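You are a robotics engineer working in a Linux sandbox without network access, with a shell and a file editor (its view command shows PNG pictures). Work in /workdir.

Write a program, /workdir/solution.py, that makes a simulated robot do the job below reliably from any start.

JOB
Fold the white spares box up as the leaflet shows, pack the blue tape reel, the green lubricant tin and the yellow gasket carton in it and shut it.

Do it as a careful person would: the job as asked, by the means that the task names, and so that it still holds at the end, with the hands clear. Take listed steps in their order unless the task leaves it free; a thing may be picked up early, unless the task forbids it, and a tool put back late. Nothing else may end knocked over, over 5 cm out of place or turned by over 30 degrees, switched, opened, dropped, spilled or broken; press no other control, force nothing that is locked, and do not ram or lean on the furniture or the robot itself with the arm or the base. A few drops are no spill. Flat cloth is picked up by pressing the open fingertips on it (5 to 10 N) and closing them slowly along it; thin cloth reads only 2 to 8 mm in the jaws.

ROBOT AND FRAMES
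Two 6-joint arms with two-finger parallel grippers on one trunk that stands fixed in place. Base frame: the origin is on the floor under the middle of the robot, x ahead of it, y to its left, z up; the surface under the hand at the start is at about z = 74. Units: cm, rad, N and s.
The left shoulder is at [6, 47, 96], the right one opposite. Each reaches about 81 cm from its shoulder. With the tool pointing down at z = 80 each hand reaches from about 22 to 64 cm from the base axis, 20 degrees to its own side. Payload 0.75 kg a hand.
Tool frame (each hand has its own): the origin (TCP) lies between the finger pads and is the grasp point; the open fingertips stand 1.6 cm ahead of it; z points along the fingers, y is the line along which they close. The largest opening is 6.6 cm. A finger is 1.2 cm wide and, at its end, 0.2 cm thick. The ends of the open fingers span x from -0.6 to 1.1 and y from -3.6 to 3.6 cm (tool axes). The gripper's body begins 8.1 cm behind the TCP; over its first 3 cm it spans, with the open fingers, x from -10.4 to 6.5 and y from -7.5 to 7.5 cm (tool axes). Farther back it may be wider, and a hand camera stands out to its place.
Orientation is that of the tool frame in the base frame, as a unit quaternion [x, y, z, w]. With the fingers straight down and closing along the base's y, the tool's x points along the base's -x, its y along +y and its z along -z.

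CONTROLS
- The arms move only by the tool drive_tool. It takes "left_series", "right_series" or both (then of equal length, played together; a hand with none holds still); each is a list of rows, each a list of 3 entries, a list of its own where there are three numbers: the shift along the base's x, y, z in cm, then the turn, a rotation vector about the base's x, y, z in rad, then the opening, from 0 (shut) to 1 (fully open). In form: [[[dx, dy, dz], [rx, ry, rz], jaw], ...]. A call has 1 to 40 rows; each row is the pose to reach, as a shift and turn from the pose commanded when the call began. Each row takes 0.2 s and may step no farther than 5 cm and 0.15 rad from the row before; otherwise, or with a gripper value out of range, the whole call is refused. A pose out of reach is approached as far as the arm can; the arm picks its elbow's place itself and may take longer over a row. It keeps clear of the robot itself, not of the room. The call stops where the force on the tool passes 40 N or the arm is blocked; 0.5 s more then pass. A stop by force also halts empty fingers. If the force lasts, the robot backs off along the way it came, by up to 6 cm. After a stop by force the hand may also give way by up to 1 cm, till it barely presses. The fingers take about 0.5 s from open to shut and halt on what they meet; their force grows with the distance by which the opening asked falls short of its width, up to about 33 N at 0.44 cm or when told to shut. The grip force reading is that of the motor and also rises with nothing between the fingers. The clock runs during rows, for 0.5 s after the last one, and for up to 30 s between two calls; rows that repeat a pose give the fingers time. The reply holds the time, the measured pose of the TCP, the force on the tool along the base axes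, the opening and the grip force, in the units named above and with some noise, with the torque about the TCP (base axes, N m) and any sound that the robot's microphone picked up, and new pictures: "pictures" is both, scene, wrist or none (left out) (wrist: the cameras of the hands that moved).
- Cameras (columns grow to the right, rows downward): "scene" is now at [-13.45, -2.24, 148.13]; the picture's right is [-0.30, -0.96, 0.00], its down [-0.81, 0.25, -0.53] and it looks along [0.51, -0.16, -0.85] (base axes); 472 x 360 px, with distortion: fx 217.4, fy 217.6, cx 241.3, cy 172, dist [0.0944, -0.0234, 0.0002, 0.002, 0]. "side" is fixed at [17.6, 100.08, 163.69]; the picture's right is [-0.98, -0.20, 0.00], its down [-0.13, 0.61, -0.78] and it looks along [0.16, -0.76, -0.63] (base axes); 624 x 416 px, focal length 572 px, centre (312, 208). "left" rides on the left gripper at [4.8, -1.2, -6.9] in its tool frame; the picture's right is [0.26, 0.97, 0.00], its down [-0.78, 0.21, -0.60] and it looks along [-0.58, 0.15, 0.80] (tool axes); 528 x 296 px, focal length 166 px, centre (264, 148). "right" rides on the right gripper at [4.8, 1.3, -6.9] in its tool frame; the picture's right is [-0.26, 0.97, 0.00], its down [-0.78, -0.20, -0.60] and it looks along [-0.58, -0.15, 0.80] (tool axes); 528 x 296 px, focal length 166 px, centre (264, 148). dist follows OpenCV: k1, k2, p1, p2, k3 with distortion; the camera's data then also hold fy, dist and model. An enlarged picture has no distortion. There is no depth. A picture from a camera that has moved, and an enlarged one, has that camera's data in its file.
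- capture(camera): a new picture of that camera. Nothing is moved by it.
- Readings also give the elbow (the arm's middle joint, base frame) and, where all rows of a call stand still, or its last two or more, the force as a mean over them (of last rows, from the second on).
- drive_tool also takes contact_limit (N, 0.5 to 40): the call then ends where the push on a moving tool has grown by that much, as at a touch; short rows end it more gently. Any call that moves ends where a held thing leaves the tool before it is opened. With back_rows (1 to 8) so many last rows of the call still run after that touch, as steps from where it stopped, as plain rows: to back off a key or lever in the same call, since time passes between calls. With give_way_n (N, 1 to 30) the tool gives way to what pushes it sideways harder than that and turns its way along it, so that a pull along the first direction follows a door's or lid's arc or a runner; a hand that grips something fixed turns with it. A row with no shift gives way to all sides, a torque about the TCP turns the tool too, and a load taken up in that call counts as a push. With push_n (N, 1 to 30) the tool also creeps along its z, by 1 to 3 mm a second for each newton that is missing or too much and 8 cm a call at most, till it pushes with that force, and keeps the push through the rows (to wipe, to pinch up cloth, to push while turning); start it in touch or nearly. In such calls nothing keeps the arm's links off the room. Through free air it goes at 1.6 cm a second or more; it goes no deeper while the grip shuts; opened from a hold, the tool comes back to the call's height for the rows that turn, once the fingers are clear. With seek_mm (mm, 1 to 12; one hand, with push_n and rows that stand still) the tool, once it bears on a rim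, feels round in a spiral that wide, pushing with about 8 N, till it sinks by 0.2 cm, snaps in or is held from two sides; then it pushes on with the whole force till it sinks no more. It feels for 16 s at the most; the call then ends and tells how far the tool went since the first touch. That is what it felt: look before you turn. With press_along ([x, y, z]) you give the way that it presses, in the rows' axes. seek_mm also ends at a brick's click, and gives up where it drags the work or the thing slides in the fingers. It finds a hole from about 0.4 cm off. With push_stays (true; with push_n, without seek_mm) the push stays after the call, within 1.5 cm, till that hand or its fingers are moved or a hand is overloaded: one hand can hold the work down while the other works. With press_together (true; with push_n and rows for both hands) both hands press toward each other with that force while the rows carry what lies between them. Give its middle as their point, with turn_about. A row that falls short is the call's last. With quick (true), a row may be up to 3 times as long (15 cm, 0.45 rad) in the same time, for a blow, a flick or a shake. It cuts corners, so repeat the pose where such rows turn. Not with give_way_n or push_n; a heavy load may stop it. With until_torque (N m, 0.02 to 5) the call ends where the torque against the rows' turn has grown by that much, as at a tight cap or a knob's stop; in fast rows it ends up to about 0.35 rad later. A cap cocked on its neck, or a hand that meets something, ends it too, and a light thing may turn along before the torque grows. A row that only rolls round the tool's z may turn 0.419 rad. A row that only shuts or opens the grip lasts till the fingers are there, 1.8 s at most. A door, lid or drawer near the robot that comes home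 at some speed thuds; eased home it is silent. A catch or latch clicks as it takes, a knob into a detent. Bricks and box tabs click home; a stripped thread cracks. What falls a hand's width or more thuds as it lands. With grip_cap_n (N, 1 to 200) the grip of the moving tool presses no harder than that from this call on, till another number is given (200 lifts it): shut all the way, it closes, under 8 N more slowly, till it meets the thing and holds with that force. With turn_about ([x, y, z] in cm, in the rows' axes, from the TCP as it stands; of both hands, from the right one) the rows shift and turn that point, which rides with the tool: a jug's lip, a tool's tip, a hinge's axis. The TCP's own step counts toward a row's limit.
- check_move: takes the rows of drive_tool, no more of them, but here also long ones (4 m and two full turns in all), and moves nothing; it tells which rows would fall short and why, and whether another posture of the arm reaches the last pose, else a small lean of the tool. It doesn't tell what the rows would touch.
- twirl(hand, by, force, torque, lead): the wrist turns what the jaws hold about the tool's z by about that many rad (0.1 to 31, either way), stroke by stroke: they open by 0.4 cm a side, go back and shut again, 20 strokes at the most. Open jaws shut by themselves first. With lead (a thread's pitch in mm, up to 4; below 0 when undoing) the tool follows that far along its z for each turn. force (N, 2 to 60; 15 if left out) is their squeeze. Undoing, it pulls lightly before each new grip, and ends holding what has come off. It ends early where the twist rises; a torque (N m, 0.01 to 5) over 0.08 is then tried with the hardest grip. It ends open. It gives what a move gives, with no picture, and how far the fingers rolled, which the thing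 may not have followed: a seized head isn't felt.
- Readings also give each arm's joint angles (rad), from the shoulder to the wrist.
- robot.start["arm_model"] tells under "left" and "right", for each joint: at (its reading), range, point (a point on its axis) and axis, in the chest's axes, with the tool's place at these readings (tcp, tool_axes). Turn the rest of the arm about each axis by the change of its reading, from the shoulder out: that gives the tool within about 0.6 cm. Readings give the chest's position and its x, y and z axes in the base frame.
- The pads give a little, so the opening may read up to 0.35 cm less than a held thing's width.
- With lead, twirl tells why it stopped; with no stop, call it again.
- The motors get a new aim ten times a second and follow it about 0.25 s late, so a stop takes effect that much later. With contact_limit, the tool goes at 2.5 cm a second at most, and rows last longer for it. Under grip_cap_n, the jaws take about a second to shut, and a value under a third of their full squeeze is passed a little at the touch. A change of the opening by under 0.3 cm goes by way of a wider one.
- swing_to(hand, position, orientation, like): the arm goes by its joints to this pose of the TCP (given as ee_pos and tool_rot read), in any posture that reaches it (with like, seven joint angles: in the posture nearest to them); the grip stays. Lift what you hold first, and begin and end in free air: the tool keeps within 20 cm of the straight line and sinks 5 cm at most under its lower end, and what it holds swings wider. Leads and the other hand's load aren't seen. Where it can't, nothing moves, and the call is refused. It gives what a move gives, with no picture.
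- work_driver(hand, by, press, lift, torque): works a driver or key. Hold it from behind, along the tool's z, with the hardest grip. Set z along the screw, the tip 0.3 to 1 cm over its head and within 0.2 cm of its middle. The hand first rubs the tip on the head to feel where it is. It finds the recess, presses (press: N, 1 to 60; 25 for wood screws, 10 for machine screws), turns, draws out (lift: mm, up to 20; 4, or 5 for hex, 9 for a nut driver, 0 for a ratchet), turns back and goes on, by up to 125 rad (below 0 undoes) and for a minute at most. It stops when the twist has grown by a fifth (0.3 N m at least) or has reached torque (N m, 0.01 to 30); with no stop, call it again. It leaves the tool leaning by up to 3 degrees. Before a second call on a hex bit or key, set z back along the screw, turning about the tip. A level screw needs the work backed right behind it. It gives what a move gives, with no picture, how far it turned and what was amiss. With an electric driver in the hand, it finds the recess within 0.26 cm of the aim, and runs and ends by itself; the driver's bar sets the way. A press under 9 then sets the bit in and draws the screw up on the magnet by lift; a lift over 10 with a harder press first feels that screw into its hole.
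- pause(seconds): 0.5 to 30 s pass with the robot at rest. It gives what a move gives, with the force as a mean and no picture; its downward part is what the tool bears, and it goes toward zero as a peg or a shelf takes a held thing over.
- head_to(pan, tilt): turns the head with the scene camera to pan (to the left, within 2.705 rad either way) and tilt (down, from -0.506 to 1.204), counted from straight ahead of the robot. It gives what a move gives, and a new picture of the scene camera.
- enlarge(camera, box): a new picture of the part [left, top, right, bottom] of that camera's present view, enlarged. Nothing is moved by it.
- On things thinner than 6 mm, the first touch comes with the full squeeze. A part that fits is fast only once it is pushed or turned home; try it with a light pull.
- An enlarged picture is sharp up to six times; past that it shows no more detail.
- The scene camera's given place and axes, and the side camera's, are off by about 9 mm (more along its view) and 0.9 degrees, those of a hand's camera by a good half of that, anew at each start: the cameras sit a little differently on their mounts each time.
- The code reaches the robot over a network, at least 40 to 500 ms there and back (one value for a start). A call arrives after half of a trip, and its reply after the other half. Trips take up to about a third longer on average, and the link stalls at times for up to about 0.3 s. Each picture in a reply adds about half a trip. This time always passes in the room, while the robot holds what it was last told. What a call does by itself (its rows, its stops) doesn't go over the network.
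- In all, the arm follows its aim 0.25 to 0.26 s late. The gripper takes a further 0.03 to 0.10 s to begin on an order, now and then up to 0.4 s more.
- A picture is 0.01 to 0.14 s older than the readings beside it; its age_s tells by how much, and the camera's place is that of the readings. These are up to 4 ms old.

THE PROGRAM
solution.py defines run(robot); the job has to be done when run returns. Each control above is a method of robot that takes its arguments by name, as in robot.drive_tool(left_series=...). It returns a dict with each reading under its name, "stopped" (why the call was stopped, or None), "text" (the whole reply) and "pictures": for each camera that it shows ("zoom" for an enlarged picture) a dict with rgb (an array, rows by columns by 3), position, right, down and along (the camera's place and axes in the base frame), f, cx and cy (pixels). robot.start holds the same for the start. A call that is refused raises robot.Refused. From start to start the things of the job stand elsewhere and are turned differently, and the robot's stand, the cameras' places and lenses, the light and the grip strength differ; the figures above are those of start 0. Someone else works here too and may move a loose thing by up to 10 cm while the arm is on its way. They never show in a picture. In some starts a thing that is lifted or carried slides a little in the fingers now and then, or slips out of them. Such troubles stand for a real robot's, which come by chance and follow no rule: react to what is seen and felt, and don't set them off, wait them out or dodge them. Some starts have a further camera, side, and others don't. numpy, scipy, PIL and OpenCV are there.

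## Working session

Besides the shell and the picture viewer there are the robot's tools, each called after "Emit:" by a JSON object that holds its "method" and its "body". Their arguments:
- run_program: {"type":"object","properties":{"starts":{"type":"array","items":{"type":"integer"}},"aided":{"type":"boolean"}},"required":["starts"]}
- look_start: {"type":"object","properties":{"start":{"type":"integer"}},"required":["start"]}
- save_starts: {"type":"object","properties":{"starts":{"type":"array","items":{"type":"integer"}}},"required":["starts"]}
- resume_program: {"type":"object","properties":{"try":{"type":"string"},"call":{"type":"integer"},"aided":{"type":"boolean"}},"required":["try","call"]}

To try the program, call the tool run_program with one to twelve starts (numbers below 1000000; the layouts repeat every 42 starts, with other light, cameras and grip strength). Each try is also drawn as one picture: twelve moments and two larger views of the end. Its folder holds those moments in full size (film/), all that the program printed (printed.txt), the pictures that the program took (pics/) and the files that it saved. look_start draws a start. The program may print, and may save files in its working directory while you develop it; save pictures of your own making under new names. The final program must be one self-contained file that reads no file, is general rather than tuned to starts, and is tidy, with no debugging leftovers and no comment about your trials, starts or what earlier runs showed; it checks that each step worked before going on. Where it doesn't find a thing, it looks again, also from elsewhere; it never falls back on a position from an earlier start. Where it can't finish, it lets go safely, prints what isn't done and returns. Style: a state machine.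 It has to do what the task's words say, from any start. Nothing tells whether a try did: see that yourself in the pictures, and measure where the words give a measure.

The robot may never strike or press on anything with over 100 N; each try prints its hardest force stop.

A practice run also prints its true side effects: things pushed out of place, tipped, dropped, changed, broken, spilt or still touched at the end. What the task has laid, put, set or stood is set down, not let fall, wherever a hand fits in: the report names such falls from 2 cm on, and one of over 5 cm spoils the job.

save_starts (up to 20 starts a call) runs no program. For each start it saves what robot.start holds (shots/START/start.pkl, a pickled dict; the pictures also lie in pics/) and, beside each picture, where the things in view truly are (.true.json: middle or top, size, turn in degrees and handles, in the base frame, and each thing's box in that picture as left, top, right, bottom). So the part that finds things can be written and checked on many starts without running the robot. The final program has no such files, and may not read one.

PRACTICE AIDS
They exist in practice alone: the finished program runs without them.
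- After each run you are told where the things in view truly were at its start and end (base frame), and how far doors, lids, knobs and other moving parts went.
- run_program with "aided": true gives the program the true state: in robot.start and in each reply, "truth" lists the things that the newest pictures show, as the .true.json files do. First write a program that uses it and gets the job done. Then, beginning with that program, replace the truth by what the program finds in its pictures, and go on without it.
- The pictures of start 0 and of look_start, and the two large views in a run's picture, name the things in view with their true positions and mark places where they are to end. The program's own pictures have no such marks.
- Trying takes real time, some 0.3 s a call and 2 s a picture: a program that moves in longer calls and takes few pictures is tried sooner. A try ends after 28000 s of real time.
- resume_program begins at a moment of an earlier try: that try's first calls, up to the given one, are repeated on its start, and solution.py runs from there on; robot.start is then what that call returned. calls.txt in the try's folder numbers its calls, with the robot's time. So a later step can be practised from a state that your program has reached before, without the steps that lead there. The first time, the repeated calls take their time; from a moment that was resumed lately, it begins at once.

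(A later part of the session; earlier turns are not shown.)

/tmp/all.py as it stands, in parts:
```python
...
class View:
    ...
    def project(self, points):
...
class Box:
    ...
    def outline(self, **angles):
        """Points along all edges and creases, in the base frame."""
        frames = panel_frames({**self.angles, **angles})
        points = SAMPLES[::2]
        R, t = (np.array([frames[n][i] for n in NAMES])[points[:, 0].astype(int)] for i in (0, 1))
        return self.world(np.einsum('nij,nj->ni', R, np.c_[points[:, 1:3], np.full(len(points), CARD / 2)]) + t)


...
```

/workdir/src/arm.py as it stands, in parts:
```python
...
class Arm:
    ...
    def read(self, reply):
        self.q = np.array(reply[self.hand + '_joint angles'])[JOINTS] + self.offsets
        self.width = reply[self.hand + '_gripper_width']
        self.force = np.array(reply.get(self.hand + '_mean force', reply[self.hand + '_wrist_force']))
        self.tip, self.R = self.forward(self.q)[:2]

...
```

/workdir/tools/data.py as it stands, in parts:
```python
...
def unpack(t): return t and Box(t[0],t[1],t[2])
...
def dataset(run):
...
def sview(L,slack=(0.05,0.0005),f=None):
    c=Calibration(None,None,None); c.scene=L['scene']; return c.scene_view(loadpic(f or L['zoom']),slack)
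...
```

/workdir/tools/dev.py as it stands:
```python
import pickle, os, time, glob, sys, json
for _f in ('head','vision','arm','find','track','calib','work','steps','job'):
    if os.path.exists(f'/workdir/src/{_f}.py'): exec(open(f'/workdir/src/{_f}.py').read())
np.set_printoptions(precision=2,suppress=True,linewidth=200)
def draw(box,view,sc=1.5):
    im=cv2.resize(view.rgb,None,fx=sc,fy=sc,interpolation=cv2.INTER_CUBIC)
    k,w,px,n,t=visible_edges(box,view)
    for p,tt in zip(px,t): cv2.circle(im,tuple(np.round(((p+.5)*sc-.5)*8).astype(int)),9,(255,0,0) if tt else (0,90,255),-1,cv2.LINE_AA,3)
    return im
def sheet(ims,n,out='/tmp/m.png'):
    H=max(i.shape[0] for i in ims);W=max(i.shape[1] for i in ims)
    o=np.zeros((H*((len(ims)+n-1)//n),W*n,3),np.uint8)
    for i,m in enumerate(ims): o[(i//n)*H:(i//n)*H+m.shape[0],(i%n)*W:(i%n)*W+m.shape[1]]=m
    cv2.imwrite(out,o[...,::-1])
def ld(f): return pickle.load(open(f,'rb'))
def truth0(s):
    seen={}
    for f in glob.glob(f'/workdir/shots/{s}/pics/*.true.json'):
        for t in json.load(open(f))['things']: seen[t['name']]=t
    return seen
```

View /tmp/m.png

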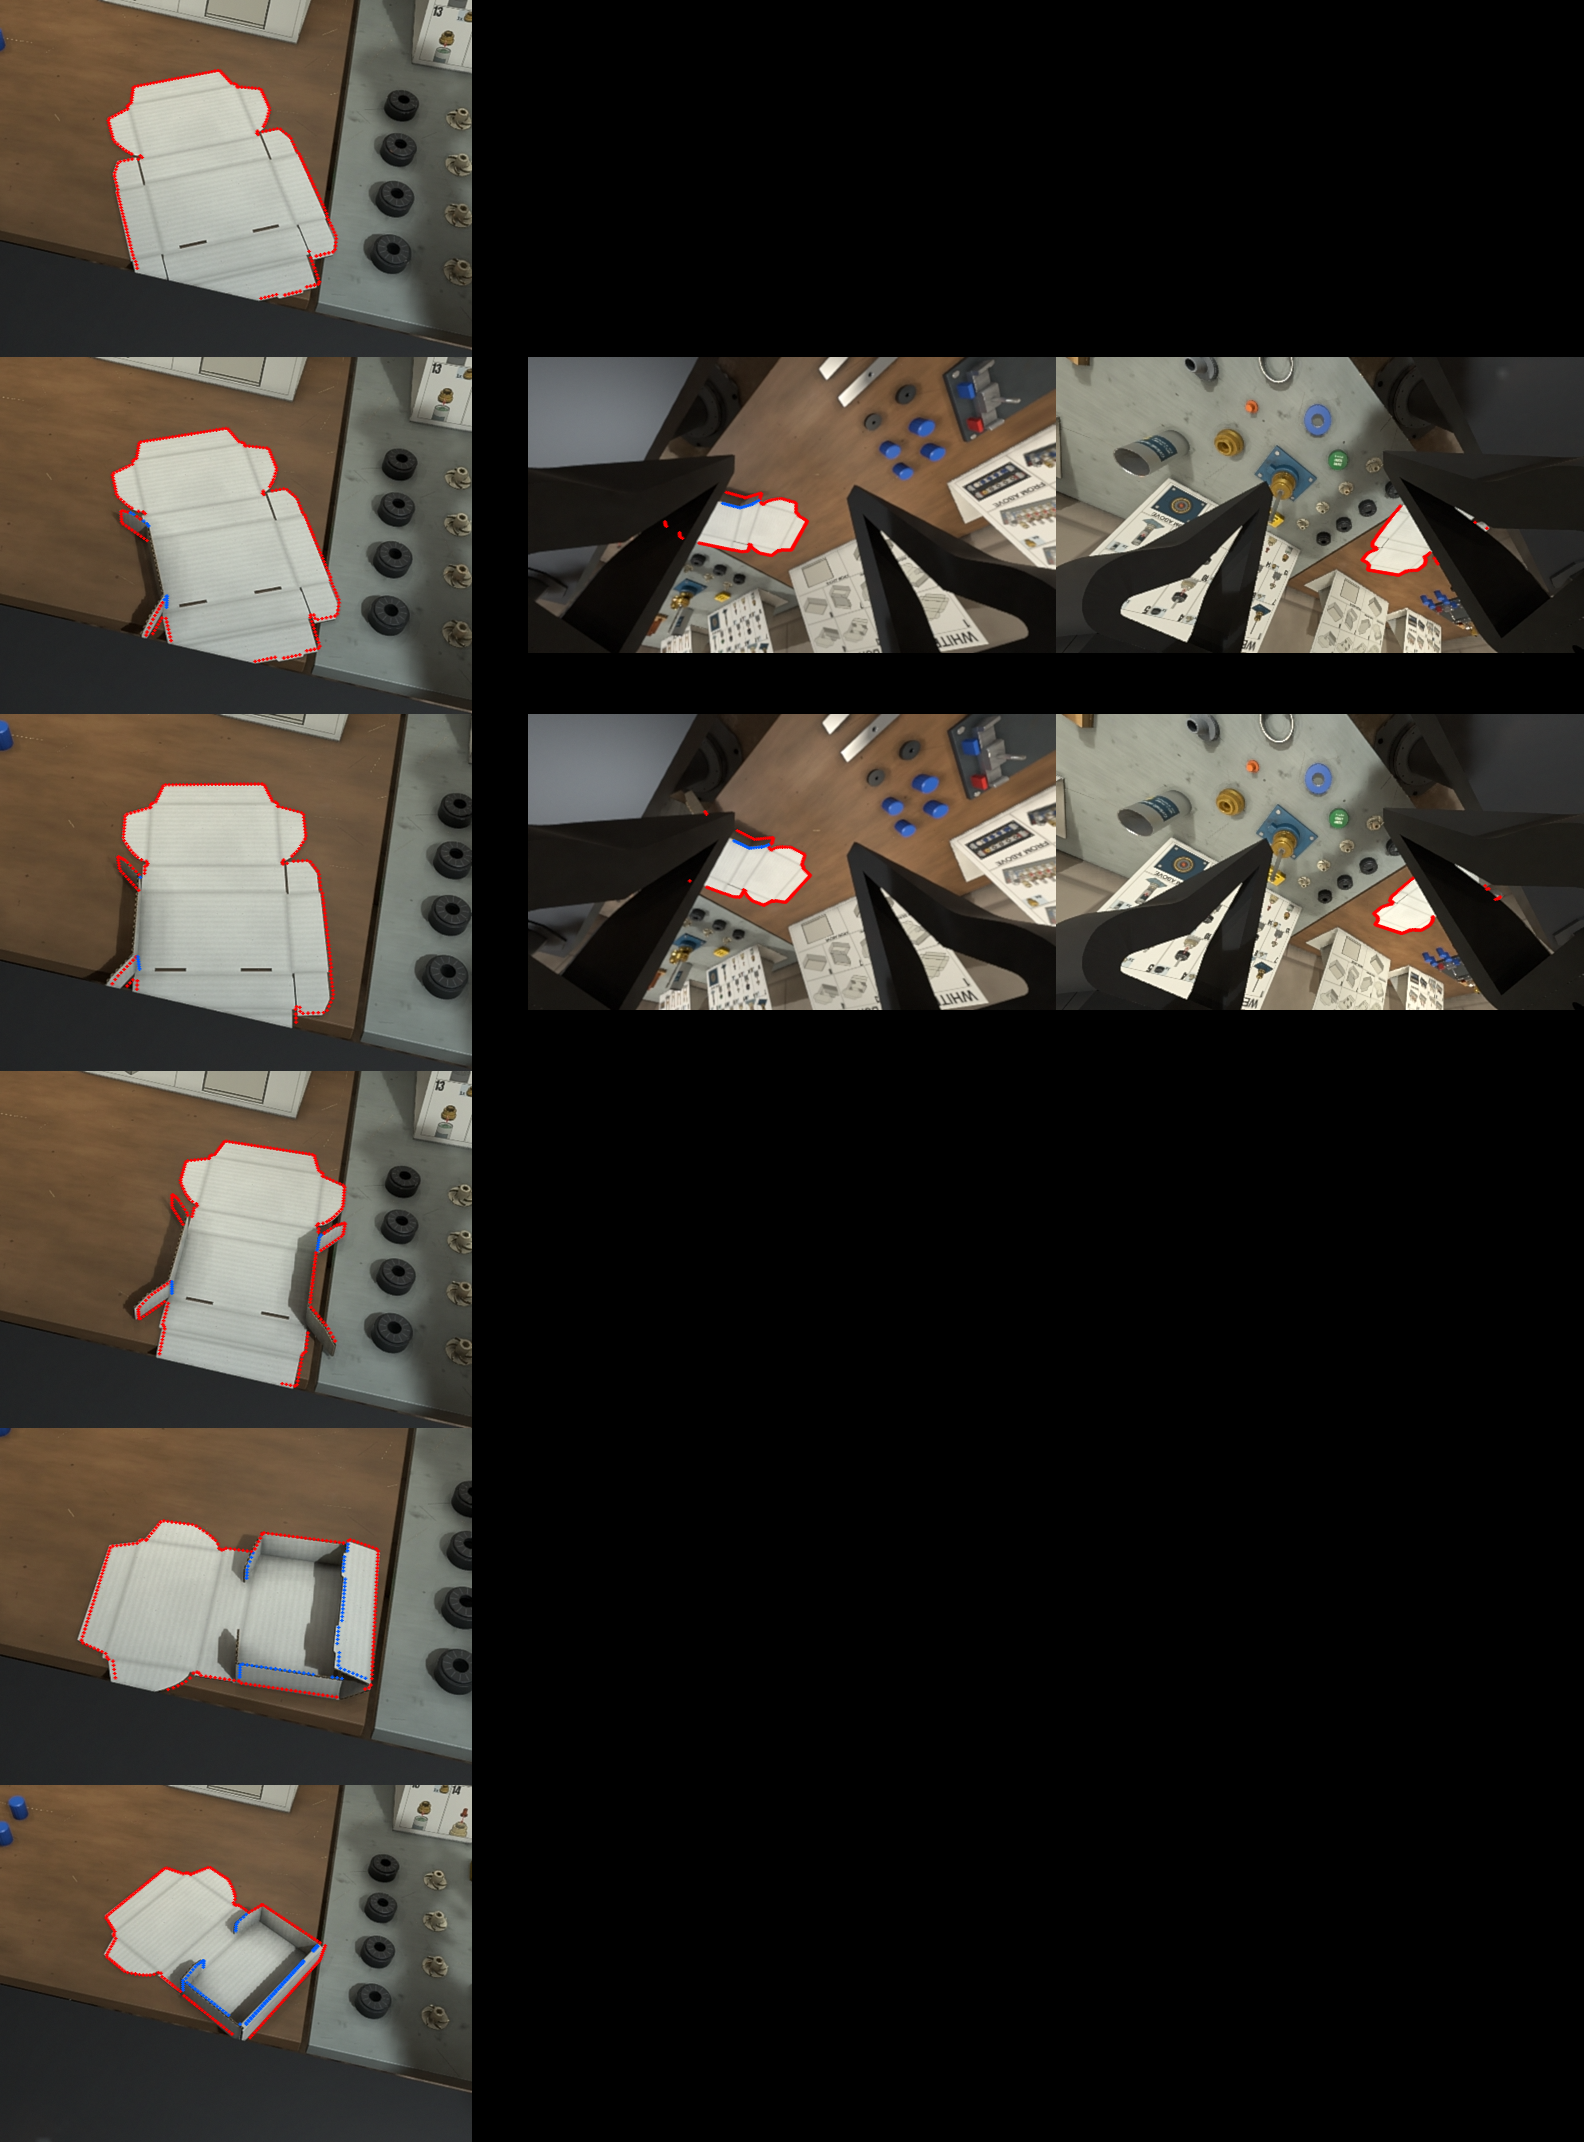

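```bash
cd /workdir; cat > /tmp/a.py <<'E'
exec(open('/workdir/tools/data.py').read())
ims=[]
for run,ids in (('082_start23',(19,26,35,57)),('082_start0',(8,20,26,30)),('082_start9',(10,22,28,40))):
    D=dataset(run)
    for i in ids[:]:
        L=D[min(i,len(D)-1)]; v=sview(L); t=unpack(L['true'])
        px=v.project(t.outline()); lo=np.maximum(px.min(0)-10,0).astype(int); hi=(px.max(0)+10).astype(int)
        br=np.clip((v.brown-v.tint)/0.6*200+55,0,255).astype(np.uint8)
        a=np.hstack([v.rgb[lo[1]:hi[1],lo[0]:hi[0]],np.dstack([br]*3)[lo[1]:hi[1],lo[0]:hi[0]]])
        s=min(520/a.shape[1],300/a.shape[0]); ims.append(cv2.resize(a,None,fx=s,fy=s,interpolation=cv2.INTER_CUBIC))
sheet(ims,3)
E
python3 /tmp/a.py
```

```text
(no output)
```

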